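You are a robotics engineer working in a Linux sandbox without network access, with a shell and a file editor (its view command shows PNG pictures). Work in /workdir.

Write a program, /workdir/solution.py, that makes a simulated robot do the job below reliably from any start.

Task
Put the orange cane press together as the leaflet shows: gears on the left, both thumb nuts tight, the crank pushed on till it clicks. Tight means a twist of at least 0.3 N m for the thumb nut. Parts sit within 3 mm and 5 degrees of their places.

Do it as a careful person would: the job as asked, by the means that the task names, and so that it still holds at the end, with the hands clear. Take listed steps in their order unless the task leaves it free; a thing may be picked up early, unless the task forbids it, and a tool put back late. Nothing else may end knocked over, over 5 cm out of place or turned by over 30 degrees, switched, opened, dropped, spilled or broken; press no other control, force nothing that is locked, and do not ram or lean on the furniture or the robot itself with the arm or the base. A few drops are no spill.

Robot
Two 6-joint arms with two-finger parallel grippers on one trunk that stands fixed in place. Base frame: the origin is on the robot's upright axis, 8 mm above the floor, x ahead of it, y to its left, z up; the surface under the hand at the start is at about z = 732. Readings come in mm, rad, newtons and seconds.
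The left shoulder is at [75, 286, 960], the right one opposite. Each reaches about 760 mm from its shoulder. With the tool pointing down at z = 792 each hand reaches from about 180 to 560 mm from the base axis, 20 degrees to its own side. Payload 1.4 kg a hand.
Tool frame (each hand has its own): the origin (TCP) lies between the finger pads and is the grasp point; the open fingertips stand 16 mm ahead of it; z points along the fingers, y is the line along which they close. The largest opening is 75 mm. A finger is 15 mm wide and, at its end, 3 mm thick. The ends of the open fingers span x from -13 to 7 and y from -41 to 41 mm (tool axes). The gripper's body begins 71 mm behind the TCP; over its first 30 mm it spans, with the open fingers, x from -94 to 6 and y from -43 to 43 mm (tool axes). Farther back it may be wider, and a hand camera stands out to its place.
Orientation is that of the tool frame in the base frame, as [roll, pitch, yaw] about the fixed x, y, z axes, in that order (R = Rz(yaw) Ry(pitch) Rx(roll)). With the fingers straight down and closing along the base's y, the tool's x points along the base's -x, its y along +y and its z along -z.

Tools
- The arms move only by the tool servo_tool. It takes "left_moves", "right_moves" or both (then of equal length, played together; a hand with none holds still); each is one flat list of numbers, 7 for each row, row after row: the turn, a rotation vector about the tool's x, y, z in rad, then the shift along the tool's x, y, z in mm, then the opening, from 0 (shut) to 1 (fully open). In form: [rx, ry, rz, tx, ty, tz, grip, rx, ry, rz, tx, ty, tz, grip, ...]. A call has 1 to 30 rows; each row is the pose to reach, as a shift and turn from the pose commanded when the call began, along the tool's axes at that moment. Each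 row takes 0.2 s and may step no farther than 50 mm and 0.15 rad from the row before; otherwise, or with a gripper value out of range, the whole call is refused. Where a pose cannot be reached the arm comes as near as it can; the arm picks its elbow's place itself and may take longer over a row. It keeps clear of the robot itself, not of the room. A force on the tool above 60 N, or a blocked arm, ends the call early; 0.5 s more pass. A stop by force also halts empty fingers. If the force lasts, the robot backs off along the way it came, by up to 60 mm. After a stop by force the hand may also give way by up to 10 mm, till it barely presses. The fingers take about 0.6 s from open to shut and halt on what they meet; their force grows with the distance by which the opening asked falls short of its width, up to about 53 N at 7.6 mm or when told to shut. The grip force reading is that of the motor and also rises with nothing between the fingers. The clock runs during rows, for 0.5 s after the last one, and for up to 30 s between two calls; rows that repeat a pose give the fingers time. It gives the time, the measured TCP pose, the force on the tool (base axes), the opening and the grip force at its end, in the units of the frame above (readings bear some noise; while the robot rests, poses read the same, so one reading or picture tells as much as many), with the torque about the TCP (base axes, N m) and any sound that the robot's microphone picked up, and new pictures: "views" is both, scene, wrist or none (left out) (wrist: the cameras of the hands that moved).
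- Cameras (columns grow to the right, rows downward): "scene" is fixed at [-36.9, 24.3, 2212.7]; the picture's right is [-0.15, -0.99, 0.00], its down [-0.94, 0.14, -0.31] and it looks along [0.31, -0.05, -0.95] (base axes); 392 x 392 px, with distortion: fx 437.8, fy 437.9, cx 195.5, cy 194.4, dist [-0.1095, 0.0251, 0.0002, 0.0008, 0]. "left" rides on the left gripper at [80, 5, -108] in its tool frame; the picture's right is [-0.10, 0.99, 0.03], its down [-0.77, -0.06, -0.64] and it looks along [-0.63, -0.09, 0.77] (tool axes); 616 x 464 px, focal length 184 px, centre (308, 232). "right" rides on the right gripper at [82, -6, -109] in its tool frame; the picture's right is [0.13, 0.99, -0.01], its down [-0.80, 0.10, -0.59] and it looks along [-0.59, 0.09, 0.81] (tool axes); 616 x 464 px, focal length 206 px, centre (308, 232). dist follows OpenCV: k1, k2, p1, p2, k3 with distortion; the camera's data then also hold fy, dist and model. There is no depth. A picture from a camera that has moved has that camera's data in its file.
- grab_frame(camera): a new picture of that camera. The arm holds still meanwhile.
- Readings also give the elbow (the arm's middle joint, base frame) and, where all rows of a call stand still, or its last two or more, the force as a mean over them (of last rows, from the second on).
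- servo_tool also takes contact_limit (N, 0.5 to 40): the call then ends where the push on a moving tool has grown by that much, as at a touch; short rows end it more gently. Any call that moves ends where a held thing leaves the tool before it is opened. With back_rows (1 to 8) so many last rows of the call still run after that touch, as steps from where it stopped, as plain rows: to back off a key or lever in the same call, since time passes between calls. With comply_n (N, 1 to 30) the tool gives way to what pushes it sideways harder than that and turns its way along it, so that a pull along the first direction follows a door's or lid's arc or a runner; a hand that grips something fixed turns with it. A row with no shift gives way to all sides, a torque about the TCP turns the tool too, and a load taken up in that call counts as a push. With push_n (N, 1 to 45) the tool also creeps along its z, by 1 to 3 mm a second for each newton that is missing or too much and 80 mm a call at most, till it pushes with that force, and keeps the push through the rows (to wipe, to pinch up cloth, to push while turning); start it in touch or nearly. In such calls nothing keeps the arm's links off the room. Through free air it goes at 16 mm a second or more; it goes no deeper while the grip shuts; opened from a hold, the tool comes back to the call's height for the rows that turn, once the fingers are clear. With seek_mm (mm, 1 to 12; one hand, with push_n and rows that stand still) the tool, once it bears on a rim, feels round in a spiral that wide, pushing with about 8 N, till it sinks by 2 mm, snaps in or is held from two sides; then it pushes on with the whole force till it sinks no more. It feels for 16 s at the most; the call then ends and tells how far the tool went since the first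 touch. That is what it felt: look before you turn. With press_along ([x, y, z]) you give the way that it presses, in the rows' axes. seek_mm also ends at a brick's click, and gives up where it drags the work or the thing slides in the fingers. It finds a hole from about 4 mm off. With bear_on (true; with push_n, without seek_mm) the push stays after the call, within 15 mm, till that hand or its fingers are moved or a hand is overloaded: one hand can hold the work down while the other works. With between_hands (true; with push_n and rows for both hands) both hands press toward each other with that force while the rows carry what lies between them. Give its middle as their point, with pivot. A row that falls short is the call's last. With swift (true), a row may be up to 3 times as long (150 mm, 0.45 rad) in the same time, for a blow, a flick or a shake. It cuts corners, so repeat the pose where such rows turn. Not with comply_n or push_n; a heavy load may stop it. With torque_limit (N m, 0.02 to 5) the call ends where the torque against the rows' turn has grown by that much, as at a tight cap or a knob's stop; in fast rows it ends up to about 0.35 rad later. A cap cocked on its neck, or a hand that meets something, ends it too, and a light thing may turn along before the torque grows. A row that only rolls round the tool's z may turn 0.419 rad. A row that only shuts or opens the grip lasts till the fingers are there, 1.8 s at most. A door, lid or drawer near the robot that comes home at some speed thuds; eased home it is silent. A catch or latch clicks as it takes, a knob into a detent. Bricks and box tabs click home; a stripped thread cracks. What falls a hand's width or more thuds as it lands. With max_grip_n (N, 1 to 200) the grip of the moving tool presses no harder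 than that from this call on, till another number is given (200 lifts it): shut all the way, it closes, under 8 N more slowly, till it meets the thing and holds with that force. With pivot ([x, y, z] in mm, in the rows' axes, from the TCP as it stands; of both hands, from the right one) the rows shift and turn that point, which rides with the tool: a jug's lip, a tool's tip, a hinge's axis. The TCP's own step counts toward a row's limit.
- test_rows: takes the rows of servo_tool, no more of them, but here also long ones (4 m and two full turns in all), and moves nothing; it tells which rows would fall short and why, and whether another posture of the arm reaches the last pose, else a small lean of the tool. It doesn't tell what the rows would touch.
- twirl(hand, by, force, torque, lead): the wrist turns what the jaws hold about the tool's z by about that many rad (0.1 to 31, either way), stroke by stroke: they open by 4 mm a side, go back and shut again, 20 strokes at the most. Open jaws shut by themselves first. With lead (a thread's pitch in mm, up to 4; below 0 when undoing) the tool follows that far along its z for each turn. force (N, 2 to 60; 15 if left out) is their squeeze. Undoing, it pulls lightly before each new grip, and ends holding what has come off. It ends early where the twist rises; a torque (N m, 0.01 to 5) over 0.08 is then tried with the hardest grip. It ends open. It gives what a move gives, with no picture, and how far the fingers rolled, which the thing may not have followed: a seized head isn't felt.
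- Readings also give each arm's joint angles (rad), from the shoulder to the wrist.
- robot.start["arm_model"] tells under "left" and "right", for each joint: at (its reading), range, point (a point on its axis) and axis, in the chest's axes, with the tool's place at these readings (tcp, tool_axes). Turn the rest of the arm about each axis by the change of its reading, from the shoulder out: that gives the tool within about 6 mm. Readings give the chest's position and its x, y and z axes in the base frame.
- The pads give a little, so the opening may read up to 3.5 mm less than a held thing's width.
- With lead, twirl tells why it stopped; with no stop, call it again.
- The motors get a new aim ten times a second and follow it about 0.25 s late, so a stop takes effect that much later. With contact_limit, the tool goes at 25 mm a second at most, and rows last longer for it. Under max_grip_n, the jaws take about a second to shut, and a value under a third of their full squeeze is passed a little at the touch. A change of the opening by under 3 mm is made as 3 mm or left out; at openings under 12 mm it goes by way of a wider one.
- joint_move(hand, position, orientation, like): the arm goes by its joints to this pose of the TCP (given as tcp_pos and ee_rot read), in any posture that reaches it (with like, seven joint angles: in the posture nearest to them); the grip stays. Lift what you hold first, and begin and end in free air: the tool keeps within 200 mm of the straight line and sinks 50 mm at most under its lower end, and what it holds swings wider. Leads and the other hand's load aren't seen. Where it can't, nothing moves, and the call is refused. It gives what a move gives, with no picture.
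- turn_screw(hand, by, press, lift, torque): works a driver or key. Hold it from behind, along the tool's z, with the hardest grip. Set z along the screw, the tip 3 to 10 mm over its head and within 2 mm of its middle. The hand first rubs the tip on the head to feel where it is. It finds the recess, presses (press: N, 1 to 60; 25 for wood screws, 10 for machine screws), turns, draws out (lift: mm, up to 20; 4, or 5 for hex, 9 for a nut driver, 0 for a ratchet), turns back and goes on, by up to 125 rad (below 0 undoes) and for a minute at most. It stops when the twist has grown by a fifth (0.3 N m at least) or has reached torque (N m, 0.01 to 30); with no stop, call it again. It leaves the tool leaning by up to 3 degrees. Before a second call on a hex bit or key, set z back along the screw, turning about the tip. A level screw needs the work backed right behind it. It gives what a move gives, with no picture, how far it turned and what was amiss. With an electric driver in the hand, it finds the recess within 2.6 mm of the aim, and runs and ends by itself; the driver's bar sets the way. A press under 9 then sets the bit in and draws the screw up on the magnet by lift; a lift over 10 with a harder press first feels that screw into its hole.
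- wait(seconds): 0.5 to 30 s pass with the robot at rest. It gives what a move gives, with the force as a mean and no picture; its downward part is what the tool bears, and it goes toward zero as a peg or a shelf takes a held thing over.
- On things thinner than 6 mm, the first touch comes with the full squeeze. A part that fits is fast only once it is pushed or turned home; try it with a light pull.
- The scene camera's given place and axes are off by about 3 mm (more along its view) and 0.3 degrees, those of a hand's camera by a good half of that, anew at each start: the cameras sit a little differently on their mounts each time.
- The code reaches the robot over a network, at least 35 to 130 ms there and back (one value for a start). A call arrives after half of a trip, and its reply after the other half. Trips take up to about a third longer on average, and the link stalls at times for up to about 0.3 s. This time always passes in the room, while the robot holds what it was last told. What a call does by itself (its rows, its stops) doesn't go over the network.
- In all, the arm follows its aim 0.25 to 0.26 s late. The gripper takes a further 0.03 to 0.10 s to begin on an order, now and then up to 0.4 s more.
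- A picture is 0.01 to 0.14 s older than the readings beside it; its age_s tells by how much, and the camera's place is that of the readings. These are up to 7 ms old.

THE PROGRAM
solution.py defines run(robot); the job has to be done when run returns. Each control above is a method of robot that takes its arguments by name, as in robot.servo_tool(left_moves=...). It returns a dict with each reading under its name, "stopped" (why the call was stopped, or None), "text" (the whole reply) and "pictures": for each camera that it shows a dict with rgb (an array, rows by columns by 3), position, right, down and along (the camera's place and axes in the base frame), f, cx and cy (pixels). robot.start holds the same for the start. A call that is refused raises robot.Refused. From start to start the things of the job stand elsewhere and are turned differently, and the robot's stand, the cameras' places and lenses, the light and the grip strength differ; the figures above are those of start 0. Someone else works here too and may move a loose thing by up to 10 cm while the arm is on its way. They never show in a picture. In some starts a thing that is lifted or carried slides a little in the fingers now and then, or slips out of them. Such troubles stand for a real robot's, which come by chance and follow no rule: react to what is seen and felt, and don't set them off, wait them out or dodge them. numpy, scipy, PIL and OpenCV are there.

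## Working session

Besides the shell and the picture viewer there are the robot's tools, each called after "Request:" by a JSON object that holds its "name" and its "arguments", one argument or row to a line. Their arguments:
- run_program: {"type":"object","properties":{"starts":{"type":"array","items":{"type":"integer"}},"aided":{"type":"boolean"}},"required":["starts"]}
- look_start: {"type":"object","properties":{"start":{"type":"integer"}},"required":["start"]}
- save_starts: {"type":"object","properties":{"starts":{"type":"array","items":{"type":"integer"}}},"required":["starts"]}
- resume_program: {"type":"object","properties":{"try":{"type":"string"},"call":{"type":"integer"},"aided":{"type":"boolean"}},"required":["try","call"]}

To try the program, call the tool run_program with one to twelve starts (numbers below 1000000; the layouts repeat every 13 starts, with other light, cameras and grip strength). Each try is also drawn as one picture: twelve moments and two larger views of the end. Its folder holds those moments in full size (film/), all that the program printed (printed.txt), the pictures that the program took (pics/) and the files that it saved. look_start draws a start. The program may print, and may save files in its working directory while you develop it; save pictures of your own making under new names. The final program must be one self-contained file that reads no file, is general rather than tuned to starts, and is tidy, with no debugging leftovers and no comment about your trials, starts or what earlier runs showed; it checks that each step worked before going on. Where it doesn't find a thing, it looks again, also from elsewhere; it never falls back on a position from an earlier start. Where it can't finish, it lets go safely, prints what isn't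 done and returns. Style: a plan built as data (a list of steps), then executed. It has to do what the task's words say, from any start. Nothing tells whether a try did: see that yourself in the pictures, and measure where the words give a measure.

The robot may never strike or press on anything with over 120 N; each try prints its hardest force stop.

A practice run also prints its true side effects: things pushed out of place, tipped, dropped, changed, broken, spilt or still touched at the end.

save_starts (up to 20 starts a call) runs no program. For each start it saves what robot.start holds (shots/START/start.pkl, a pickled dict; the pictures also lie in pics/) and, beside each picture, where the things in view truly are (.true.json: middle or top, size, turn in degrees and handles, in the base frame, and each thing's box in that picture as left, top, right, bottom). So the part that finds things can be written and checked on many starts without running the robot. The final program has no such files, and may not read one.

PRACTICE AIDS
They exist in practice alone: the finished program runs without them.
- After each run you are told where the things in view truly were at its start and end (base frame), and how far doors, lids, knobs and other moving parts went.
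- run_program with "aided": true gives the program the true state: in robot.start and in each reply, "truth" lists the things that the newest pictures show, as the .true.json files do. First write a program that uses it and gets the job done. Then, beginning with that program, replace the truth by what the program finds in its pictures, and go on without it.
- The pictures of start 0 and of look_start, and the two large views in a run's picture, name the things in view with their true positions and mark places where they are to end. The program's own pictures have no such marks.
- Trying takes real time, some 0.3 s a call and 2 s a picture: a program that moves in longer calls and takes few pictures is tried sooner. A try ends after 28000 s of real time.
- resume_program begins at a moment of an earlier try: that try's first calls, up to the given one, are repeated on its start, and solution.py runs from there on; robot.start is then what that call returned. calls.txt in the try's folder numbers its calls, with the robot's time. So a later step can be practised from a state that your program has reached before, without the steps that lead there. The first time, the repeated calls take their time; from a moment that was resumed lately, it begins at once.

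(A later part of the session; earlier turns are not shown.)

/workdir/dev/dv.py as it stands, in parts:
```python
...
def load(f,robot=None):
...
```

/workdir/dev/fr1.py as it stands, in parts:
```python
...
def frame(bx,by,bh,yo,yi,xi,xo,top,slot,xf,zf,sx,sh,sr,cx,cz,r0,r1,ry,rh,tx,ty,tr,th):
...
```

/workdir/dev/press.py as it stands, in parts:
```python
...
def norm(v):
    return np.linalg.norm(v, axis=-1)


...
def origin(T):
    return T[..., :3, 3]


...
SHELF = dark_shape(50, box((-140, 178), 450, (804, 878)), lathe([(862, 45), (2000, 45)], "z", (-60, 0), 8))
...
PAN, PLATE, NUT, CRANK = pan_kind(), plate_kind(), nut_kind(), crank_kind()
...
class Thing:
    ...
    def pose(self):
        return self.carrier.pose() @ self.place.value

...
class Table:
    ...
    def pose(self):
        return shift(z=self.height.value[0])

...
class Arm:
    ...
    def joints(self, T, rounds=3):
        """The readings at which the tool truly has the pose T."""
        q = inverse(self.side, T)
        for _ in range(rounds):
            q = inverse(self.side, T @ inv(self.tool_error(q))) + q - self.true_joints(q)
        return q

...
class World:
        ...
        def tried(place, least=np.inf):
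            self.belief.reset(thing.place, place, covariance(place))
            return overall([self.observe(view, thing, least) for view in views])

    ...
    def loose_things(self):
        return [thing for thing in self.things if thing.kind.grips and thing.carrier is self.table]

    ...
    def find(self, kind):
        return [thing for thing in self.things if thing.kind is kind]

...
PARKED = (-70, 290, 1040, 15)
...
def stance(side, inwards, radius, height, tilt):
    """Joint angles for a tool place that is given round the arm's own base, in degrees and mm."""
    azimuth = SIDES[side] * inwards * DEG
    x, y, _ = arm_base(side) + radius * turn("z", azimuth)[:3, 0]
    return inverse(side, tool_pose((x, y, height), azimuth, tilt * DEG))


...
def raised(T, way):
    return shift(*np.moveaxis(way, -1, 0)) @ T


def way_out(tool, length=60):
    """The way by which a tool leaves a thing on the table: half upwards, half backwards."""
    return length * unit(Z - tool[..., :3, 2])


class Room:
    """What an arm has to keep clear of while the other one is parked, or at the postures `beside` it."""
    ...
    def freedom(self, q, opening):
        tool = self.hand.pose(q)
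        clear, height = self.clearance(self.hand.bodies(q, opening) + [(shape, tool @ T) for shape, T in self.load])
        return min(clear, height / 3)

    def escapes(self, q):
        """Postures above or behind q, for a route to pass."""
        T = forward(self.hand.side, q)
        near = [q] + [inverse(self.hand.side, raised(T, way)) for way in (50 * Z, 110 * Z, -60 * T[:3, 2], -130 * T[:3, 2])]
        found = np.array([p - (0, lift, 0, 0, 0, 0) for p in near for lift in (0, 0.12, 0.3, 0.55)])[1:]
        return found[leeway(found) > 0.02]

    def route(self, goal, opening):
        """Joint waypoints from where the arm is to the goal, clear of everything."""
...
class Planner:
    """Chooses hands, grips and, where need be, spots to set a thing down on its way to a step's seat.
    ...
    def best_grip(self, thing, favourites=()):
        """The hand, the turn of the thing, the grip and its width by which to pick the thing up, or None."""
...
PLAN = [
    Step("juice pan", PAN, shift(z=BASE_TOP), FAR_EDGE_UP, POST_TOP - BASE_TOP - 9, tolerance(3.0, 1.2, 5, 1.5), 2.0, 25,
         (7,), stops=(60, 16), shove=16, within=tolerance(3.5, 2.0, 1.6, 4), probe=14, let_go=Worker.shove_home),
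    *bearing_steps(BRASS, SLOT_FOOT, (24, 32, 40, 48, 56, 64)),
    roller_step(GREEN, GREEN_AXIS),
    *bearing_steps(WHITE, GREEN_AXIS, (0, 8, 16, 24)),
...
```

```bash
cd /workdir && cat src/p5*.py src/p6*.py
```

```text
# ----------------------------------------------------------------------------------- the filter

class Unknown:
    """A vector or a pose that the filter estimates."""

    def __init__(self, value):
        self.value = np.array(value, float)
        self.size = 6 if self.value.ndim == 2 else len(self.value)

    def changed(self, by):
        return self.value @ twist(by) if self.value.ndim == 2 else self.value + by


def spread(*sigmas):
    return np.diag(np.square(np.hstack(sigmas), dtype=float))


def twist_spread(mm, rad, about=np.eye(4)):
    """Covariance of a twist whose standard deviations are given in the frame `about`."""
    R = about[:3, :3]
    carry = np.block([[R, np.cross(origin(about), R.T).T], [np.zeros((3, 3)), R]])
    return carry @ spread(np.ones(3) * mm, np.ones(3) * rad) @ carry.T


class Filter:
    """A Kalman filter over a changing set of unknowns."""

    def __init__(self):
        self.owners = []
        self.covariance = np.zeros((0, 0))

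    def rows(self, unknown):
        return np.array([owner is unknown for owner in self.owners])

    def add(self, value, covariance, like=None, likeness=0.0):
        """A new unknown; with `like`, it is that share of another one plus noise of the covariance."""
        unknown = Unknown(value)
        grow = np.eye(len(self.owners) + unknown.size, len(self.owners))
        if like is not None:
            grow[len(self.owners):, self.rows(like)] = likeness * np.eye(unknown.size)
        self.covariance = grow @ self.covariance @ grow.T
        self.owners += [unknown] * unknown.size
        self.loosen(unknown, covariance)
        return unknown

    def remove(self, unknown):
        kept = ~self.rows(unknown)
        self.covariance = self.covariance[np.ix_(kept, kept)]
        self.owners = [owner for owner in self.owners if owner is not unknown]

    def loosen(self, unknown, covariance):
        rows = self.rows(unknown)
        self.covariance[np.ix_(rows, rows)] += covariance

    def reset(self, unknown, value, covariance):
        rows = self.rows(unknown)
        unknown.value = value
        self.covariance[rows] = self.covariance[:, rows] = 0
        self.loosen(unknown, covariance)

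    def state(self):
        return self.covariance.copy(), {unknown: unknown.value for unknown in self.owners}

    def restore(self, state):
        self.covariance = state[0].copy()
        for unknown, value in state[1].items():
            unknown.value = value

    def slope(self, measure, unknowns):
        """How a measure changes with all that is estimated, given the unknowns it depends on."""
        level = measure()
        slope = np.zeros((len(level), len(self.owners)))
        for unknown in set(unknowns):
            value = unknown.value
            for column, step in zip(np.flatnonzero(self.rows(unknown)), 1e-5 * np.eye(unknown.size)):
                unknown.value = unknown.changed(step)
                slope[:, column] = (measure() - level) / 1e-5
                unknown.value = value
        return slope

    def learn(self, slope, prior, change, posterior):
        """Takes in that a measure with this prior covariance was found changed, with that posterior."""
        gain = self.covariance @ slope.T @ inv(prior)
        self.covariance -= gain @ (prior - posterior) @ gain.T
        self.covariance = (self.covariance + self.covariance.T) / 2
        for unknown in set(self.owners):
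            unknown.value = unknown.changed((gain @ change)[self.rows(unknown)])


class Thing:
    """A thing on its carrier: the table, the frame or a hand.

    It was last taken from `home` by `grip`, and left in the frame from `last_hold`.
    """

    def __init__(self, kind, carrier, place):
        self.kind, self.carrier, self.place = kind, carrier, place
        self.fitted, self.has_fallen, self.refits = False, False, 0
        self.home = self.grip = self.last_hold = None

    def pose(self):
        return self.carrier.pose() @ self.place.value

    def unknowns(self):
        return self.carrier.unknowns() + [self.place]


class Table:
    def __init__(self, belief):
        self.height = belief.add([738.0], spread(10))

    def pose(self):
        return shift(z=self.height.value[0])

    def unknowns(self):
        return [self.height]


def camera_pose(picture):
    T = shift(*picture["position"])
    u, _, vt = np.linalg.svd(np.array([picture["right"], picture["down"], picture["along"]]).T)
    T[:3, :3] = u @ vt
    return T


def gravity_load(q):
    """The joints' loads by the arm's own weight, in proportion."""
    slope = q[..., 1] + q[..., 2] - math.pi / 2
    wrist = 1.25 * np.cos(slope + q[..., 3]) * (0.074 + 0.06 * np.sin(q[..., 4]))
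    elbow = wrist + 0.55 * np.cos(slope) + 0.135 * np.sin(slope)
    return np.stack(np.broadcast_arrays(0, elbow + 1.05 * np.sin(q[..., 1]), elbow, wrist, 0, 0), -1)


class Arm:
    """Where an arm truly is, given its readings: the joints are off, sag, and the tool sits askew.

    What that leaves unexplained is `stray`; it holds near the pose of the last picture and fades with the way.
    """
    STRAY = twist_spread(1.0, 0.3 * DEG)

    def __init__(self, side, belief, reading, picture):
        self.side, self.belief, self.partner = side, belief, None
        self.take(reading)
        self.offsets = belief.add(np.zeros(6), spread([0.025] * 6))
        self.sag = belief.add(np.zeros(6), spread(0, 0.015, 0.015, 0.03, 0, 0))
        self.skew = belief.add(np.eye(4), twist_spread(2, 0.035))
        self.lens = lens = inv(forward(side, self.q)) @ camera_pose(picture)
        self.bracket = belief.add(lens, twist_spread(1.3, 0.2 * DEG))
        self.stray, self.stray_q, self.old_strays = belief.add(np.zeros(6), self.STRAY), self.q, []
        stalk_end = apply(lens, box(5, 5, (-18, -8)))
        self.camera_shape = dark_shape(8, apply(lens, box(13, 13, (-24, 1))), np.vstack([stalk_end, box((-20, -15), 5, (-123, -112))]))

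    def take(self, reading):
        T = shift(*reading[self.side + "_tcp_pos"])
        T[:3, :3] = Rotation.from_euler("xyz", reading[self.side + "_ee_rot"]).as_matrix()
        self.q = inverse(self.side, T)
        self.width = reading[self.side + "_gripper_width"]
        self.force = np.array(reading[self.side + "_wrist_force"])
        self.moment = np.array(reading[self.side + "_moment"])

    def likeness(self, q):
        return np.exp(-norm((q - self.stray_q) * (1, 1, 1, 0.5, 0.5, 0.3)) / 0.5)

    def true_joints(self, q):
        return q + self.offsets.value + self.sag.value * gravity_load(q)

    def tool_error(self, q):
        return self.skew.value @ twist(self.likeness(q)[..., None] * self.stray.value)

    def pose(self, q=None):
        q = self.q if q is None else q
        return forward(self.side, self.true_joints(q)) @ self.tool_error(q)

    def joints(self, T, rounds=3):
        """The readings at which the tool truly has the pose T."""
        q = inverse(self.side, T)
        for _ in range(rounds):
            q = inverse(self.side, T @ inv(self.tool_error(q))) + q - self.true_joints(q)
        return q

    def unknowns(self):
        return [self.offsets, self.sag, self.skew, self.stray]

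    def bodies(self, q, width):
        tool = self.pose(q)
        return [(gripper_shape(round(width)), tool), (self.camera_shape, tool),
                *zip(LINK_SHAPES, links(self.side, self.true_joints(q)))]

    def forget_views(self):
        while self.old_strays:
            self.belief.remove(self.old_strays.pop())

    def view(self, picture):
        """The view of a picture that this hand's camera has just taken."""
        self.q = inverse(self.side, camera_pose(picture) @ inv(self.lens))
        self.old_strays.append(self.stray)
        q, width, q_other, width_other = self.q, self.width, self.partner.q, self.partner.width
        likeness = min(self.likeness(q), 0.97)
        stray = self.belief.add(likeness * self.stray.value, (1 - likeness**2) * self.STRAY, self.stray, likeness)
        self.stray, self.stray_q = stray, q

        def tool():
            return forward(self.side, self.true_joints(q)) @ self.skew.value @ twist(stray.value)

        def blockers():
            others = [(*body, margin) for body, margin in zip(self.partner.bodies(q_other, width_other), (2, 8, 8, 8, 8))]
            return [(gripper_shape(round(width)), tool(), 1.5), (SHELF, np.eye(4), 5)] + others

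        return View(picture, lambda: tool() @ self.bracket.value, self.unknowns() + [self.bracket], blockers)
# ------------------------------------------------------------------------------------ the world

UNSEEN, LIKELY, SURE = -1.0, 0.36, 0.55
CELL = 4
AREA_X, AREA_Y = np.meshgrid(np.arange(120, 1040, CELL), np.arange(-700, 700, CELL), indexing="ij")
TABLE_MIDDLE = dark_shape(50, box((260, 760), 480, (-1, 0)))


def overall(ratings):
    return np.mean([rating for rating in ratings if rating > UNSEEN] or UNSEEN)


def depth_in(region):
    """How far each cell lies inside the region."""
    return CELL * cv2.distanceTransform(region.astype(np.uint8), cv2.DIST_L2, 5)


def around(T, radius):
    return np.hypot(AREA_X - T[0, 3], AREA_Y - T[1, 3]) < radius


def cell(points):
    """Column and row of points in the maps of the table."""
    return (points[..., 1::-1] - (AREA_Y[0, 0], AREA_X[0, 0])) / CELL


def stencil(points):
    """A filter that answers where the plan of these points is filled and its surroundings are not."""
    half = int(np.abs(points[:, :2]).max() / CELL) + 7
    cells = np.round(points[:, 1::-1] / CELL).astype(np.int32) + half
    filled = np.zeros((2 * half + 1,) * 2)
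    filled[cells[:, 1], cells[:, 0]] = 1
    around = np.abs(depth_in(1 - cv2.fillConvexPoly(0 * filled, cv2.convexHull(cells), 1)) - 14) < 7
    return filled / filled.sum() - 0.8 * around / around.sum()


class World:
    """All that is known of the table, the things on it and the arms."""

    def __init__(self, belief, arms, scene_picture):
        self.belief, self.arms = belief, arms
        self.table = Table(belief)
        self.size = belief.add([1.0], spread(0.04))
        self.scene_camera = belief.add(camera_pose(scene_picture), twist_spread((2.5, 2.5, 5), 0.3 * DEG))
        self.things, self.frame = [], None
        self.table_top, self.trust = np.ones(AREA_X.shape, np.uint8), np.ones(AREA_X.shape)

    @property
    def scale(self):
        return self.size.value[0]

    def sized(self, T, power=1):
        """A pose of the design at the size of this press."""
        return scaling(self.scale**power) @ T @ scaling(self.scale**-power)

    def resize(self, kind):
        return scaling(self.scale if kind.scaled else 1)

    def body(self, thing):
        return thing.pose() @ self.resize(thing.kind)

    def scene_view(self, picture):
        stances = [(arm, arm.q, arm.width) for arm in self.arms]

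        def blockers():
            return [(SHELF, np.eye(4), 5)] + [(shape, T, 10) for arm, q, width in stances for shape, T in arm.bodies(q, width)]

        return self.coloured(View(picture, lambda: self.scene_camera.value, [self.scene_camera], blockers))

    def hand_view(self, arm, picture):
        return self.coloured(arm.view(picture))

    def coloured(self, view):
        view.learn_colours(view.cover([(TABLE_MIDDLE, self.table.pose())]) & self.open_pixels(view))
        return view

    def open_pixels(self, view):
        """The pixels that neither the robot nor a known thing fills."""
        bodies = [body[:2] for body in view.blockers()] + [(thing.kind.bulk, self.body(thing)) for thing in self.things]
        return 1 - cv2.dilate(view.cover(bodies), np.ones((3, 3)))

    def blockers(self, view, subject):
        return view.blockers() + [(thing.kind.shape, self.body(thing), 0.3) for thing in self.things if thing is not subject]

    def observe(self, view, thing, least=LIKELY):
        """Fits a thing to a view and gives the fit's rating. Learns from the fit if it is at least that good."""
        def in_camera():
            return inv(view.pose()) @ thing.pose()

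        shape, C, resize = thing.kind.shape, in_camera(), scaling(self.scale)
        bodies = [(blocker, inv(view.pose()) @ T, margin) for blocker, T, margin in self.blockers(view, thing)]
        outline = Outline(view, shape, C @ resize, bodies, 250)
        if outline.share(C @ resize) < 0.12:
            return UNSEEN
        slope = self.belief.slope(lambda: np.r_[untwist(inv(C) @ in_camera()), math.log(self.scale)],
                                  view.unknowns + thing.unknowns() + [self.size])
        prior = slope @ self.belief.covariance @ slope.T + spread([0.1 + 0.15 / outline.pixels_per_mm] * 3,
                                                                  [0.15 / shape.radius] * 3, 0.3 / shape.radius / outline.pixels_per_mm)
        rough = search(lambda v, mm: outline.rate(C @ twist(v) @ resize, blur_for(mm * outline.pixels_per_mm)),
                       prior[:6, :6], shape.radius)
        edges = Outline(view, shape, C @ twist(rough) @ resize, bodies, 900).edges * np.array([self.scale] * 2 + [1] * 3)[:, None]
        if len(edges) < 12:
            return UNSEEN
        change, posterior = fit_edges(view, edges, C, np.r_[rough, 0], prior)
        fitted = C @ twist(change[:6]) @ scaling(self.scale * (1 + change[6]))
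        outline = Outline(view, shape, fitted, bodies, 400)
        if change @ inv(prior) @ change > 60 or not outline.share(fitted):
            return 0.0
        rating = outline.verdict(fitted)
        if rating >= least:
            self.belief.learn(slope, prior, change, posterior)
        return rating

    def track(self, views, thing, slack):
        """Fits a thing that may have slid by some multiple of the slack; a larger one has to pay by a better rating."""
        start, best, found = self.belief.state(), UNSEEN, None
        for multiple, price in ((1, 0.0), (6, 0.035), (18, 0.07)):
            if multiple < 10 or best < SURE:
                self.belief.restore(start)
                self.belief.loosen(thing.place, multiple**2 * slack)
                ratings = [self.observe(view, thing, 0.4) for view in views]
                rating = overall(ratings) - price
                if rating > best:
                    best, found = rating, self.belief.state() if max(ratings) >= 0.4 else None
        self.belief.restore(found or start)
        return found is not None

    def top_view(self, views, masks, colour, height):
        """How much the views agree that the colour is there, for each cell at a height over the table."""
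        cells = np.dstack([AREA_X, AREA_Y, np.full(AREA_X.shape, height)])
        total, count = 0.0, 0.3
        for view, mask in zip(views, masks):
            points = apply(inv(view.pose()) @ self.table.pose(), cells)
            uv = view.project(points)
            seen = sample(mask, uv) * (points[..., 2] > 50)
            total += seen * (1 - view.colour("table", uv) if colour == "other" else 1 + view.colour(colour, uv)) / 2
            count += seen
        return total / count

    def find_table_top(self, views):
        """The table top is the largest patch of its grey with the gaps closed; the leaflet hides a corner."""
        grey = self.top_view(views, [self.open_pixels(view) for view in views], "table", 0) > 0.45
        grey = cv2.morphologyEx(grey.astype(np.uint8), cv2.MORPH_OPEN, np.ones((7, 7)))
        _, patches, sizes, _ = cv2.connectedComponentsWithStats(grey)
        largest = (patches == 1 + sizes[1:, cv2.CC_STAT_AREA].argmax()).astype(np.uint8)
        hull = cv2.fillConvexPoly(0 * largest, cv2.convexHull(cv2.findNonZero(largest)), 1)
        self.table_top = (depth_in(depth_in(1 - largest) < 150) > 160) & hull
        self.discover(views, LEAFLET, (depth_in(1 - self.table_top) > 40) & (AREA_X > origin(self.frame.pose())[0]))

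    def likely_places(self, views, masks, kind, region, rests):
        """(merit, pose) pairs at which the plan of a thing matches the top views, best first."""
        found = []
        for rest in map(self.sized, rests):
            shape, T = kind.shape, rest @ self.resize(kind)
            points, _, colours = shape.faces
            layers = [("other", shape.skin)] + [(name, points[colours == name]) for name in np.setdiff1d(colours, PLAIN)]
            layers = [(name, apply(T, points)[apply(T, points)[:, 2] < 60]) for name, points in layers]
            tops = [self.top_view(views, masks, name, points[:, 2].mean()) for name, points in layers]
            for yaw in np.arange(0, max(kind.period, 0.1), 15 * DEG) - kind.period / 2:
                merit = region * np.mean([cv2.filter2D(top, -1, stencil(apply(turn("z", yaw), points)))
                                          for top, (_, points) in zip(tops, layers)], 0)
                for _ in range(3):
                    i = np.unravel_index(merit.argmax(), merit.shape)
                    found.append((merit[i], shift(AREA_X[i], AREA_Y[i]) @ turn("z", yaw) @ rest))
                    merit[around(shift(AREA_X[i], AREA_Y[i]), 30)] = 0
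        found.sort(key=lambda pair: -pair[0])
        return [pair for pair in found[:24] if pair[0] > max(0.6 * found[0][0], 0.05)]

    def rater(self, views, masks, kind, T):
        """A function that rates twists of the pose T, about the table's axes, in all views."""
        shape, resize, seen = kind.shape, self.resize(kind), []
        for view, mask in zip(views, masks):
            to_camera = inv(view.pose()) @ self.table.pose()
            middle = apply(to_camera @ T, [shape.centre])
            if middle[0, 2] > 50 and (shape.radius > 150 or view.contains(view.project(middle))[0]):
                outline = Outline(view, shape, to_camera @ T @ resize, (), 100, mask)
                seen.append((outline, to_camera @ shift(*origin(T)), min(1, 2 * outline.pixels_per_mm)))
        rest = shift(*-origin(T)) @ T @ resize
        whole = 0.3 + sum(weight * (0.25 + 0.75 * outline.share(C @ rest)) for outline, C, weight in seen)

        def rate(twists, mm):
            return sum((weight * outline.rate(C @ twist(twists) @ rest, blur_for(mm * outline.pixels_per_mm))
                        for outline, C, weight in seen), np.zeros(len(twists))) / whole

        return rate

    def best_place(self, views, kind, region, rests):
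        """The rating and the pose of what looks most like a thing of this kind that isn't known yet."""
        masks = [self.open_pixels(view) for view in views]
        slack = 3 + 0.04 * kind.shape.radius
        best, place = -1, None
        for merit, T in self.likely_places(views, masks, kind, region, rests):
            T = displaced(T, search(self.rater(views, masks, kind, T), spread(slack, slack, 0, 0, 0, 0.1), kind.shape.radius, 60))
            rating = merit / 2 + self.rater(views, masks, kind, T)(np.zeros((1, 6)), 0)[0]
            if rating > best:
                best, place = rating, T
        return best, place

    def discover(self, views, kind, region, rests=None):
        rating, place = self.best_place(views, kind, region, rests or kind.rests)
        if rating <= 0.2:
            return None
        self.things.append(Thing(kind, self.table, self.belief.add(place, self.lying(place))))
        return self.things[-1]

    def locate(self, views, thing, places, covariance):
        """Fits a thing to the views at each of these places and keeps the best one; the first is favoured."""
        def tried(place, least=np.inf):
            self.belief.reset(thing.place, place, covariance(place))
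            return overall([self.observe(view, thing, least) for view in views])

        ratings = [tried(place) + 0.06 * (k == 0) for k, place in enumerate(places)]
        return tried(places[np.argmax(ratings) if max(ratings) >= LIKELY else 0], LIKELY)

    def confirm(self, view, thing):
        """Looks for a thing at its place and, if in doubt, around it. Gives the rating of the better find."""
        kind, old = thing.kind, thing.place.value
        self.belief.loosen(thing.place, self.lying(old, 3, 0.08))
        rating = UNSEEN if thing.has_fallen else self.observe(view, thing, SURE)
        if rating >= SURE:
            return rating
        self.things.remove(thing)
        places = [self.best_place([view], kind, around(old, 130), [rest])[1] for rest in kind.rests + kind.falls]
        self.things.append(thing)
        return self.locate([view], thing, [old] + [place for place in places if place is not None], self.lying)

    def loose_things(self):
        return [thing for thing in self.things if thing.kind.grips and thing.carrier is self.table]

    def forget(self, thing):
        self.things.remove(thing)
        self.belief.remove(thing.place)

    def hand_over(self, thing, carrier, place, covariance):
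        thing.carrier = carrier
        self.belief.reset(thing.place, place, covariance)

    def find(self, kind):
        return [thing for thing in self.things if thing.kind is kind]

    def find_rest(self, views):
        """The rollers hide most of their rest, so it is looked for beside each of them."""
        masks = [self.open_pixels(view) for view in views]
        places = [roller.place.value @ shift(side * REST_SPACING, 0, -roller.place.value[2, 3])
                  for roller in self.find(GREEN) + self.find(BLUE) for side in (-1, 1)]
        if places:
            place = max(places, key=lambda T: self.rater(views, masks, REST, T)(np.zeros((1, 6)), 8)[0])
            self.things.append(Thing(REST, self.table, self.belief.add(place, self.lying(place))))

    @staticmethod
    def lying(T, mm=5.0, rad=0.12):
        """Covariance of a thing that lies on the table at about the pose T."""
        return twist_spread((mm, mm, mm * (0.04 + 0.006 * T[2, 3])), (rad / 40, rad / 40, rad), inv(T) @ shift(*origin(T)))
```

```bash
cd /workdir && cat > dev/t147.py <<'E'
from dv import *
w,i,n=load('/workdir/runs/038_start147/s399.pkl')
W=w.world; print([h.side for h in w.out],[ (t.kind.name,origin(t.pose()).round()) for t in W.loose_things()])
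print(SHELF.low,SHELF.high)
for h in w.hands: h.tried.clear()
p=Planner(W,PLAN[i]); t=min(W.find(NUT),key=lambda t:norm(origin(t.pose()-W.frame.pose())))
hand,same,grip,width=p.best_grip(t,w.out[:1]); tool=t.pose()@same@grip
print(hand.side,tool)
for h in w.hands: print(h.side,h.q,origin(h.pose()))
for h,q in [(x,stance(x.side,*PARKED)) for x in w.hands]+[(hand,hand.joints(raised(tool,way_out(tool))))]:
    r=Room(W,h,beside=[h.partner.q])
    print(h.side,q,r.freedom(h.q,75),r.freedom(q,75))
    try: print(r.route(q,75))
    except Setback as e:
        print(e)
        for e in (h.q,q): print([round(r.freedom(x,75)) for x in r.escapes(e)])
E
cd dev && python3 t147.py
```

```text
['left'] [('thumb nut', array([212.,  35., 742.])), ('thumb nut', array([232., 158., 742.])), ('crank', array([256., -99., 753.]))]
[-140. -450.  804.] [ 178.  450. 2000.]
left [[ -0.49   0.84  -0.24 213.91]
 [  0.76   0.54   0.35  32.24]
 [  0.43  -0.01  -0.9  760.32]
 [  0.     0.     0.     1.  ]]
left [0.41 0.07 2.15 0.15 1.39 0.28] [407.37  96.98 927.51]
right [-1.22  0.02  1.56  1.31  1.57 -0.  ] [ 153.04 -564.11 1040.22]
left [-1.22  0.02  1.55  1.31  1.57  0.  ] 23.793907 25
[[-1.22  0.02  1.55  1.31  1.57  0.  ]]
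right [-1.22  0.02  1.55  1.31  1.57  0.  ] 25 25
[[-1.22  0.02  1.55  1.31  1.57  0.  ]]
left [1.03 0.93 1.28 1.36 1.57 0.01] 23.793907 -0.27433395
there is no clear way for the arm
[25, 25, 25, 25, 25, 25, 24, 25, 25, 25, 24, 25, 25, 25, 25, 25, 25, 25, 24]
[-2, 22, 25, -4, 13, 25, 25]
```

View /workdir/runs/038_start147/film.png

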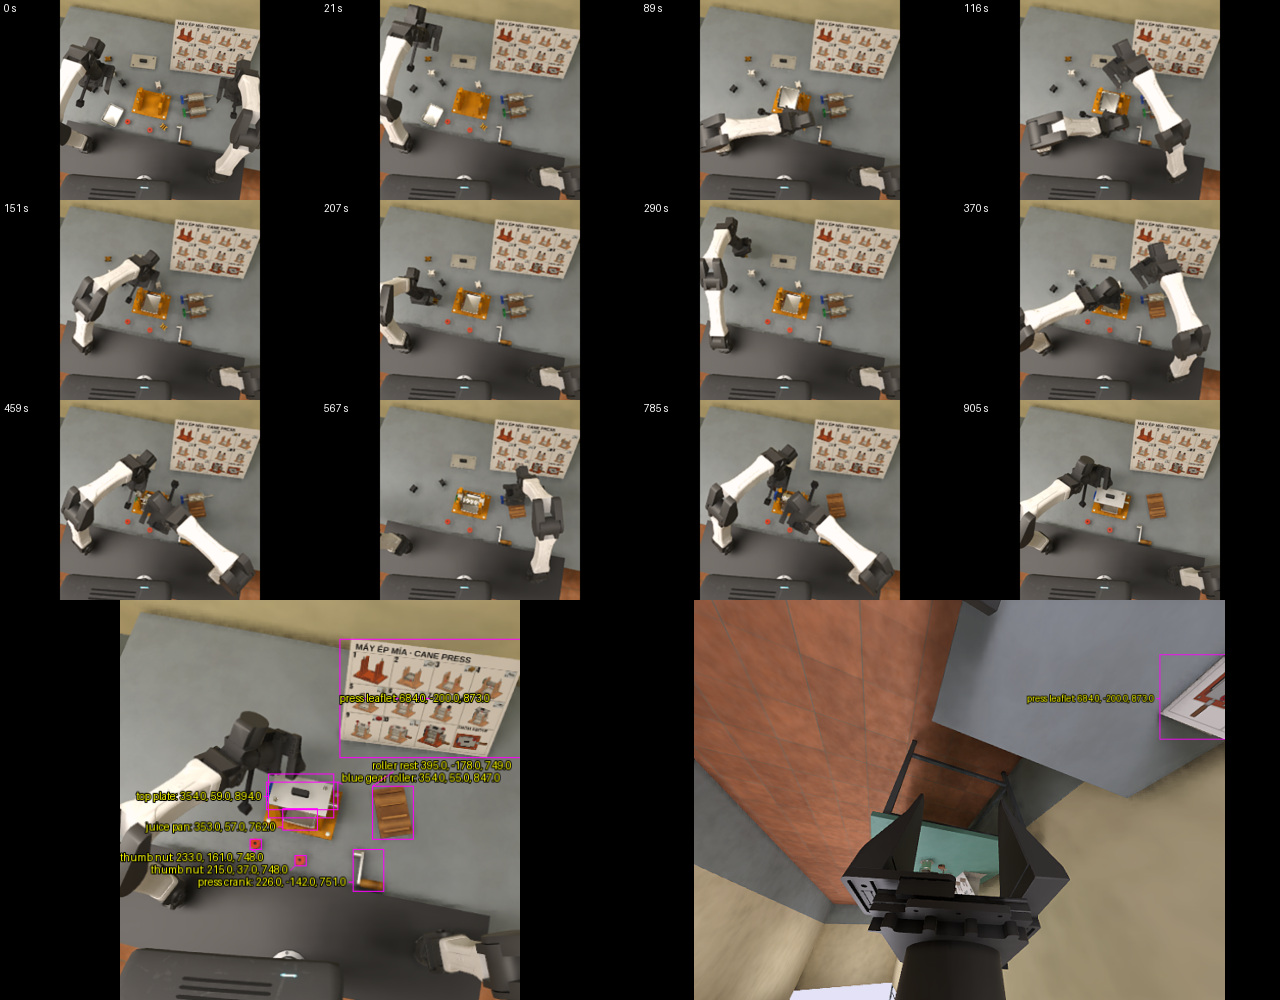

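```bash
cd /workdir && dev/lg 038_start145 'weigh|grip' | awk '/^\[776\]/{f=1} f' | grep -vE "depth" | head -60 | cut -c1-150; echo ...; dev/lg 038_start145 | tail -32 | head -14; tail -25 runs/038_start145/printed.txt | cut -c1-200
```

```text
[776] crank t=1437 cpu=137
 [779] confirm 0.62 frame 0.58 moved [0.9 -1.4 0.1 0 -0.1 0] true [496.5 -150.2 730.8]
 [780-781] settle 0.8 [0.1 1.2 -2.9 -0.2 -0.4 0.3] F[1 0 -1]
 [781-781] settle 0.9 [0.1 1.2 1.1 -0.2 -0.4 0.3] F[1 0 -1]
[783] crank t=1457 cpu=139
 [784] track 64 57 fr 60 moved [0 0.1 1.5 0.1 -0.4 -0.6] true [496.3 -151.1 728] tilt 90.0/90
 [786] track 64 59 fr 61 moved [-0.2 0.1 -0.7 -0.5 -0.1 0.1] true [496.3 -150.8 730.6] tilt 90.5/90
 [786-787] feel True off [-2.8 1.7 -0.4 0.1 0.4 0] F[0 1 0]
 [787-787] settle 0.7 [-2.8 1.8 2.7 0.1 0.4 0] F[0 1 0]
 [787-788] feel True off [2.5 -0.4 1.8 -0.4 -0.3 0.2] F[-1 1 -1]
[790] crank t=1469 cpu=140
 [794] confirm 0.71 frame -1.00 moved [-0.1 -1.6 0.3 0.1 0.1 0] true [496.8 -150.7 731.2]
 [795-796] settle 0.4 [0.2 0.1 1.7 -0.3 -0.2 -0.1] F[-1 0 0]
 [796-800] settle 0.9 [0.3 1 1.1 -0.4 0 0] F[-1 0 0]
[802] crank t=1495 cpu=141
 [803] track 64 64 fr -100 moved [1 0.9 1.5 0.3 -0.6 -0.7] true [495.7 -150.9 728.8] tilt 90.0/90
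 [808] track 57 66 58 66 fr -100 73 moved [0.2 0.2 0.8 0.4 -0.3 0.3] true [495.3 -151.7 729.7] tilt 90.3/91
 [811] track 44 66 44 66 fr -100 72 moved [-0.1 0 0.7 0.2 -0.4 0.1] true [495 -151.5 728.6] tilt 89.6/91
 [811-814] settle 0.4 [-0.1 0.2 -0.1 0.3 -0.6 -0.5] F[1 0 -3]
 [819] track 46 67 44 67 fr -100 73 moved [-0.1 0.1 0.4 0.1 -0.4 0.1] true [495.1 -152 728.1] tilt 89.4/90
 [819-824] settle 0.9 [-0.1 1.2 -0.2 1.1 -0.7 0.7] F[2 1 -2]
 [829] track 47 66 46 66 fr -100 73 moved [-0.1 0.1 0.2 0.1 -0.1 0.1] true [495.6 -151.5 727.8] tilt 89.8/90
 [829-834] settle 0.8 [-0.3 -0.4 0.2 -0.9 -0.5 -0.3] F[0 0 -2]
 [839] track 46 67 45 67 fr -100 73 moved [-0.1 0 0.1 0.1 0 0] true [495.5 -151.8 728.3] tilt 90.1/90
 [839-843] settle 0.8 [0.2 0.9 0.3 -0.6 -0.8 0] F[1 0 -1]
 [848] track 46 63 45 63 44 63 fr -100 72 moved [-0.1 0 -0.2 0.1 0.1 0] true [495.7 -151.1 727.4] tilt 90.7/90
 [848-854] settle 1.0 [0.2 -1.1 -0.3 1.2 -0.1 1] F[1 0 -2]
 [859] track 48 67 48 67 fr -100 73 moved [-0.2 0 0.1 0 -0.1 0] true [496.1 -151.1 727.5] tilt 89.9/90
 [859-860] settle 0.7 [-0.3 0.9 0.2 0 -0.5 -0.4] F[2 0 -1]
 [865] track 43 62 44 62 44 29 fr -100 70 moved [-0.1 0 0.1 0.1 0 0] true [495.3 -151.9 727.2] tilt 90.5/90
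 [865-871] settle 0.3 [0.1 1.2 0.1 0.1 -0.7 0.2] F[0 1 -2]
 [873] track 47 67 47 67 fr -100 73 moved [0 0 -0.1 0 0 0] true [495.8 -151.1 727.6] tilt 89.4/90
 [873-873] settle 0.7 [-0.3 1.5 0.1 0.2 -0.6 0.3] F[0 1 -2]
 [878] track 46 67 46 66 fr -100 73 moved [0 0 0.2 0.1 -0.1 0] true [495.4 -152.2 727.9] tilt 89.7/90
 [878-884] settle 0.3 [-0.1 0.4 0 -0.4 -0.6 -0.1] F[0 0 -2]
 [889] track 49 67 50 67 fr -100 75 moved [-0.1 0 0 0 0.1 0] true [495.9 -152 727.9] tilt 90.0/90
 [889-897] settle 1.4 [0.1 -0.6 -0.6 1.2 -0.1 0.3] F[1 1 -2]
 [899] track 50 68 52 68 fr -100 73 moved [-0.1 0 -0.5 -0.1 0.2 0] true [495.7 -150.7 727.8] tilt 90.2/91
 [899-907] settle 1.1 [0.1 -1.2 -0.4 1.3 0.2 0.4] F[1 0 -2]
 [909] track 54 68 55 68 fr -100 73 moved [0 0 -0.3 0 0.2 0] true [495.4 -150.6 727.6] tilt 90.4/92
 [909-910] settle 0.6 [0.2 -2.2 0 -0.1 -0.1 0.2] F[1 0 -2]
 [915] track 41 65 44 64 47 57 fr -100 74 moved [0.1 0 0.1 0.1 0 0] true [495.5 -152.6 727.9] tilt 90.4/90
 [915-920] settle 0.7 [0.1 0.4 0.3 -0.3 -0.5 -0.7] F[1 0 -2]
 [925] track 49 67 49 67 fr -100 73 moved [0 0 0.5 0 -0.5 0] true [495.6 -151.6 727.6] tilt 89.5/90
 [925-932] settle 0.6 [-0.2 -1.1 -0.2 -0.2 -0.8 0] F[2 0 0]
 [937] track 50 67 52 67 fr -100 73 moved [-0.1 0 0.1 0 0 0] true [495.9 -151.8 727.9] tilt 89.7/90
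 [937-945] settle 1.5 [0.1 -0.1 0.6 0 -0.7 0.1] F[1 0 -1]
 [947] track 52 67 53 68 fr -100 71 moved [0 0 -0.6 0.1 0.4 0] true [496 -150.2 727] tilt 89.9/90
 [947-948] settle 0.7 [0.2 0.4 0 0.3 -0.2 -0.9] F[0 0 -1]
 [953] track 44 65 46 65 47 65 fr -100 71 moved [0.1 0 0 0.1 0.1 0] true [495.9 -152 727.4] tilt 90.1/90
 [953-956] settle 0.8 [0.2 -1.7 -0.3 0.4 -0.6 0.9] F[0 0 -2]
 [961] track 50 66 51 66 fr -100 70 moved [-0.1 0 0.2 0 -0.1 0] true [495.7 -152 728] tilt 89.8/90
 [961-965] settle 0.7 [-0.3 0.2 0.2 -0.9 -0.4 -0.1] F[0 -1 -2]
 [970] track 43 65 45 65 19 65 fr -100 73 moved [0 -0.1 -0.1 0 0.1 0] true [495.5 -152.2 728.1] tilt 90.4/90
 [970-972] settle 1.0 [0 -1.3 -0.2 0 -0.5 1.2] F[0 -1 -2]
 [977] track 47 66 48 66 fr -100 72 moved [0 0 0 0 -0.1 0] true [495.5 -151.4 728.3] tilt 89.9/90
 [977-981] settle 0.5 [0.2 0 0.2 -0.3 -0.8 0] F[0 0 -2]
 [986] track 53 68 53 68 fr -100 73 moved [0 0 0 0 0 0] true [495.4 -151.9 727.3] tilt 90.1/90
 [986-993] settle 1.0 [-0.3 -0.5 -0.4 0.3 -0.4 0.3] F[0 -1 -2]
 [998] track 40 67 46 67 47 33 fr -100 72 moved [-0.1 0 -0.3 0 0.3 0] true [495.4 -151.7 727.4] tilt 90.5/90
...
 depth 3.8 [0.3 -3.2 -0.9]
 depth 4.4 [0.3 -4.1 -1.4]
 [1358] track 59 68 60 68 fr 59 72 moved [0 -0.1 0.3 0.1 0 0] true [496 -151.6 728.1] tilt 90.0/90
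 [1358-1366] settle 2.3 [-0.9 0.3 -0.1 -0.6 -0.3 -0.2] F[0 -1 -2]
 [1368] track 59 70 58 70 fr 59 71 moved [0.1 0 0.1 -0.1 -0.3 0] true [495.6 -151.2 728.3] tilt 89.5/90
 [1368-1371] settle 0.8 [0.1 0.4 0.3 -0.7 -0.8 -0.5] F[-1 0 -1]
 depth 12.4 [0.8 -0.4 -1.6]
 [1372-1373] push 3 F[-2 -1 -3]
 [1373-1374] push 6 F[-3 -5 -2]
 [1374-1375] push 9 F[-3 -8 -2]
 left -6.3
 [1375-1376] push 12 F[-2 -11 -2]
 left -8.4
 [1376-1377] push 15 F[-4 -14 -1]
```

```bash
cd /workdir && cat src/p4*.py; cat dev/ovn.py
```

```text
# ----------------------------------------------------------------------------- kinds of things

PAD = 8
LEANS = np.arange(-55, 56, 5) * DEG
ALL_ROUND = np.r_[LEANS, np.arange(60, 301, 10) * DEG]
ANY_TURN = np.arange(0, 360, 15) * DEG


def grips(point, closing, width, leans=LEANS, cost=0.0, half=(0, 0, 0)):
    """(tool pose, width, cost) for each lean about the y of `closing`, with the camera on either side.

    The middle of the pads lies at the point, or by `half` out from it towards the hand.
    """
    poses = closing @ turn("y", leans) @ POINTING_DOWN
    poses = shift(*(point - poses[:, :3, 2] * half).T) @ poses @ shift(z=-PAD)
    return [(T @ turn("z", flip), width, cost) for T in poses for flip in (0, math.pi)]


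ALONG_Y, ALONG_X = np.eye(4), turn("z", math.pi / 2)


@dataclass(eq=False)
class Kind:
    """`bulk` is the shape to keep clear of and `period` the range of turns on the table that look different.

    `rests` are the usual ways to lie there and `falls` the others. Let go within `tip` of one, the thing drops into it.
    `turns` leave it as it was.
    """
    name: str
    shape: Shape
    grips: list = ()
    bulk: Shape = None
    period: float = math.pi
    rests: tuple = (np.eye(4),)
    falls: tuple = ()
    tip: float = 0.0
    turns: tuple = (np.eye(4),)
    scaled: bool = True
    weight: float = 0.2
    balance: tuple = (0, 0, 10)

    def __post_init__(self):
        self.bulk = self.bulk or self.shape


def bearing_kind(name, colour, weight, height, cradle_up, cradle_down):
    middle = np.array([0, 0, height / 2])
    holds = (grips(middle, ALONG_Y, 25, ALL_ROUND, 0.3, (10, 0, max(height / 2 - 10.5, 2.5)))
             + grips(middle, ALONG_Y, 25, ALL_ROUND, 0.0, (5, 0, max(height / 2 - 16, 0.5)))
             + grips(middle, ALONG_X, 40, ALL_ROUND, 2.0, (0, 0, max(height / 2 - 14, 1.5))))
    falls = [shift(z=12.5) @ turn("x", side * math.pi / 2) @ shift(*-middle) for side in (1, -1)]
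    falls += [shift(z=20) @ turn("y", side * math.pi / 2) @ shift(*-middle) for side in (1, -1)]
    falls += [shift(z=height) @ turn("y", math.pi)] * (cradle_up != cradle_down)
    return Kind(name, bearing_shape(colour, height, cradle_up, cradle_down), holds,
                dark_shape(6, box(20, 12.5, (0, height))), falls=tuple(falls), tip=0.5 * math.atan2(25, height), weight=weight)


def roller_kind(colour, end):
    holds = [grip for roll in (-15, -8, 0, 8, 15) for y, cost in ((-14, 0.8), (6, 0.0), (24, 0.5)) for grip in
             grips((0, y, 0), turn("y", roll * DEG) @ ALONG_X, 44, LEANS[1::2], cost + (roll / 10)**2, abs(roll) / 6)]
    holds += grips((0, 80.5, 0), ALONG_Y, 12, LEANS[1::2], 6.0, 16.5)
    bulk = dark_shape(8, *(lathe([(a, r), (b, r)], "y", sides=8) for a, b, r in ((-44, 44, 23), (-end, 75, 6.5), (74, 87, 27))))
    return Kind(colour + " gear roller", Shape(roller_solids(colour, end), 3), holds, bulk, 2 * math.pi,
                (shift(z=REST_AXIS),), (shift(z=23.5),), weight=4.8, balance=(0, 6, 0))


def pan_kind():
    holds = [grip for side in (-1, 1) for along in (-15, 0, 15) for grip in
             grips((side * 54, along, 16.5), ALONG_X, 2, cost=abs(along) / 40) + grips((along, side * 46, 16.5), ALONG_Y, 2, cost=abs(along) / 40)]
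    return Kind("juice pan", pan_shape(), holds, weight=1.6)


def plate_kind():
    holds = [grip for y in (-13, 0, 13) for grip in grips((0, y, 19.5), ALONG_X, 15.5, cost=abs(y) / 8)]
    return Kind("top plate", plate_shape(), holds + grips((0, 0, 20.5), ALONG_Y, 43, cost=1.0), weight=2.0)


def nut_kind():
    holds = grips((0, 0, 9.5), ALONG_Y, NUT_WIDTH, ALL_ROUND, half=(1, 0, 3.5))
    falls = (shift(z=NUT_HEIGHT) @ turn("y", math.pi), *(shift(-side * 10, 0, NUT_WIDTH / 2) @ turn("y", side * math.pi / 2) for side in (1, -1)))
    return Kind("thumb nut", nut_shape(), holds, falls=falls, tip=22 * DEG, turns=turn("z", ANY_TURN[:12]))


def crank_kind():
    holds = [grip for z, cost in ((-23, 0.0), (-30, 0.8), (-45, 2.5)) for grip in grips((0, -24, z), ALONG_Y, 8, np.arange(0, 360, 7.5) * DEG, cost)]
    rests = tuple(shift(z=12) @ turn("y", side * math.pi / 2) for side in (1, -1))
    return Kind("crank", crank_shape(), holds, None, 2 * math.pi, rests, weight=1.5, balance=(0, -28, -36))


FRAME = Kind("frame", frame_shape())
LEAFLET = Kind("leaflet", Shape([("print", prism([(-95, 0), (53, 265), (96, 0)], "y", (-210, 210)))], 8), scaled=False)
REST = Kind("roller rest", Shape(rest_solids(), 3), scaled=False)
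GREEN, BLUE = roller_kind("green", GREEN_END), roller_kind("blue", BLUE_END)
PAN, PLATE, NUT, CRANK = pan_kind(), plate_kind(), nut_kind(), crank_kind()
BRASS = bearing_kind("brass bearing", "yellow", 1.0, BRASS_HEIGHT, 1, 0)
WHITE = bearing_kind("white bearing", "white", 0.5, WHITE_HEIGHT, 1, 1)
BLACK = bearing_kind("black bearing", "dark", 0.4, BLACK_HEIGHT, 0, 1)
ON_THE_TABLE = (NUT, NUT, PLATE, GREEN, BLUE, PAN, BLACK, BLACK, CRANK, BRASS, BRASS, WHITE, WHITE)
from dv import *
def near(r,n,k):
    d=glob.glob(f'/workdir/runs/{r}*')[0]; fs=sorted(int(os.path.basename(f)[:-4]) for f in glob.glob(f'{d}/ov/*')); return [cv2.imread(f'{d}/ov/{f}.jpg') for f in fs if f>=n][:k]
ims=[]
for a in sys.argv[1:]:
    if '_' in a: r=a.replace('_','_start')
    else: ims+=near(r,int(a.split('+')[0]),int((a+'+1').split('+')[1]))
c=min(len(ims),3) if len(ims)<=6 else 4 if len(ims)<=12 else 6; s=min(520,1500//c)
mont([cv2.resize(i,(s,s),interpolation=cv2.INTER_AREA) for i in ims],c)
```

```bash
cd /workdir/dev && python3 ovn.py 038_145 810+2 1367+2 038_152 860+2 1630+2 && cat z2.py rp.py
```

```text
from rp import *
w,st,at,N=replay('036_start133',35); W=w.world; t=w.held_things()[0]; h=t.carrier; ims=[]
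for n in (36,40,43,48,53,57):
    at(n); w.out=[h]+[h.partner]*(N[n-1][1]=='grab_frame'); V=[]; tr=World.track
    W.track=lambda views,*a:(V.extend(views),tr(W,views,*a))[1]
    w.look_at_load(t)
    if n in (40,57):
      for v in V:
        for sx in (-1,1):
          p=apply(W.body(W.frame),[[sx*58,0,15]])[0]; d=norm(origin(v.pose())-p); r=45*200/d
          ims+=[label(zoom(v,[],p,r,370),f'{n} {d:.0f} {sx}'),zoom(v,[(t.kind.shape,W.body(t)),(FRAME.shape,W.body(W.frame))],p,r,370)]
mont(ims,4)
"replay helpers: feed recorded pictures to a saved worker"
from dv import *
def replay(run,s):
    d=glob.glob(f'/workdir/runs/{run}*')[0]; w,i,n=load(f'{d}/s{s}.pkl'); L,A=pickle.load(open(d+'/L.pkl','rb')); N={l[0]:l for l in L}
    def at(n):
        for h in w.hands:
            o=[l[3] for l in L if l[0]<=n and h.side+'_tcp_pos' in l[3]][-1]; h.take(o)
            m=[l[0] for l in L if l[0]<=n and l[1]=='grab_frame' and l[2]['camera']==h.side]
            if m: h.picture=lambda m=m[-1]:loadpic(f'{d}/raw/{m}.png')
        return N[n][3].get('truth')
    return w,PLAN[i],at,N
def zoom(v,items,p,r=30,size=500):
    sc=size/(2*r); c=v.project(apply(inv(v.pose()),[p]))[0]; M=np.array([[sc,0,(r-c[0])*sc],[0,sc,(r-c[1])*sc]])
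    im=cv2.warpAffine(np.ascontiguousarray((255*(v.rgb[...,::-1]/255.)**0.8).astype(np.uint8)),M,(size,size),flags=cv2.INTER_CUBIC)
    for k,(sh,T) in enumerate(items):
        C=inv(v.pose())@T; uv=v.project(apply(C,sh.edges_seen(origin(inv(C)),3000)[:,0]))@M[:,:2].T+M[:,2]
        for q in uv: cv2.circle(im,tuple(np.round(np.clip(q,-999,9999)*16).astype(int)),20,[(255,0,255),(255,255,0),(0,255,0)][min(k,2)],-1,cv2.LINE_AA,4)
    return np.ascontiguousarray(im[::-1,::-1])
```

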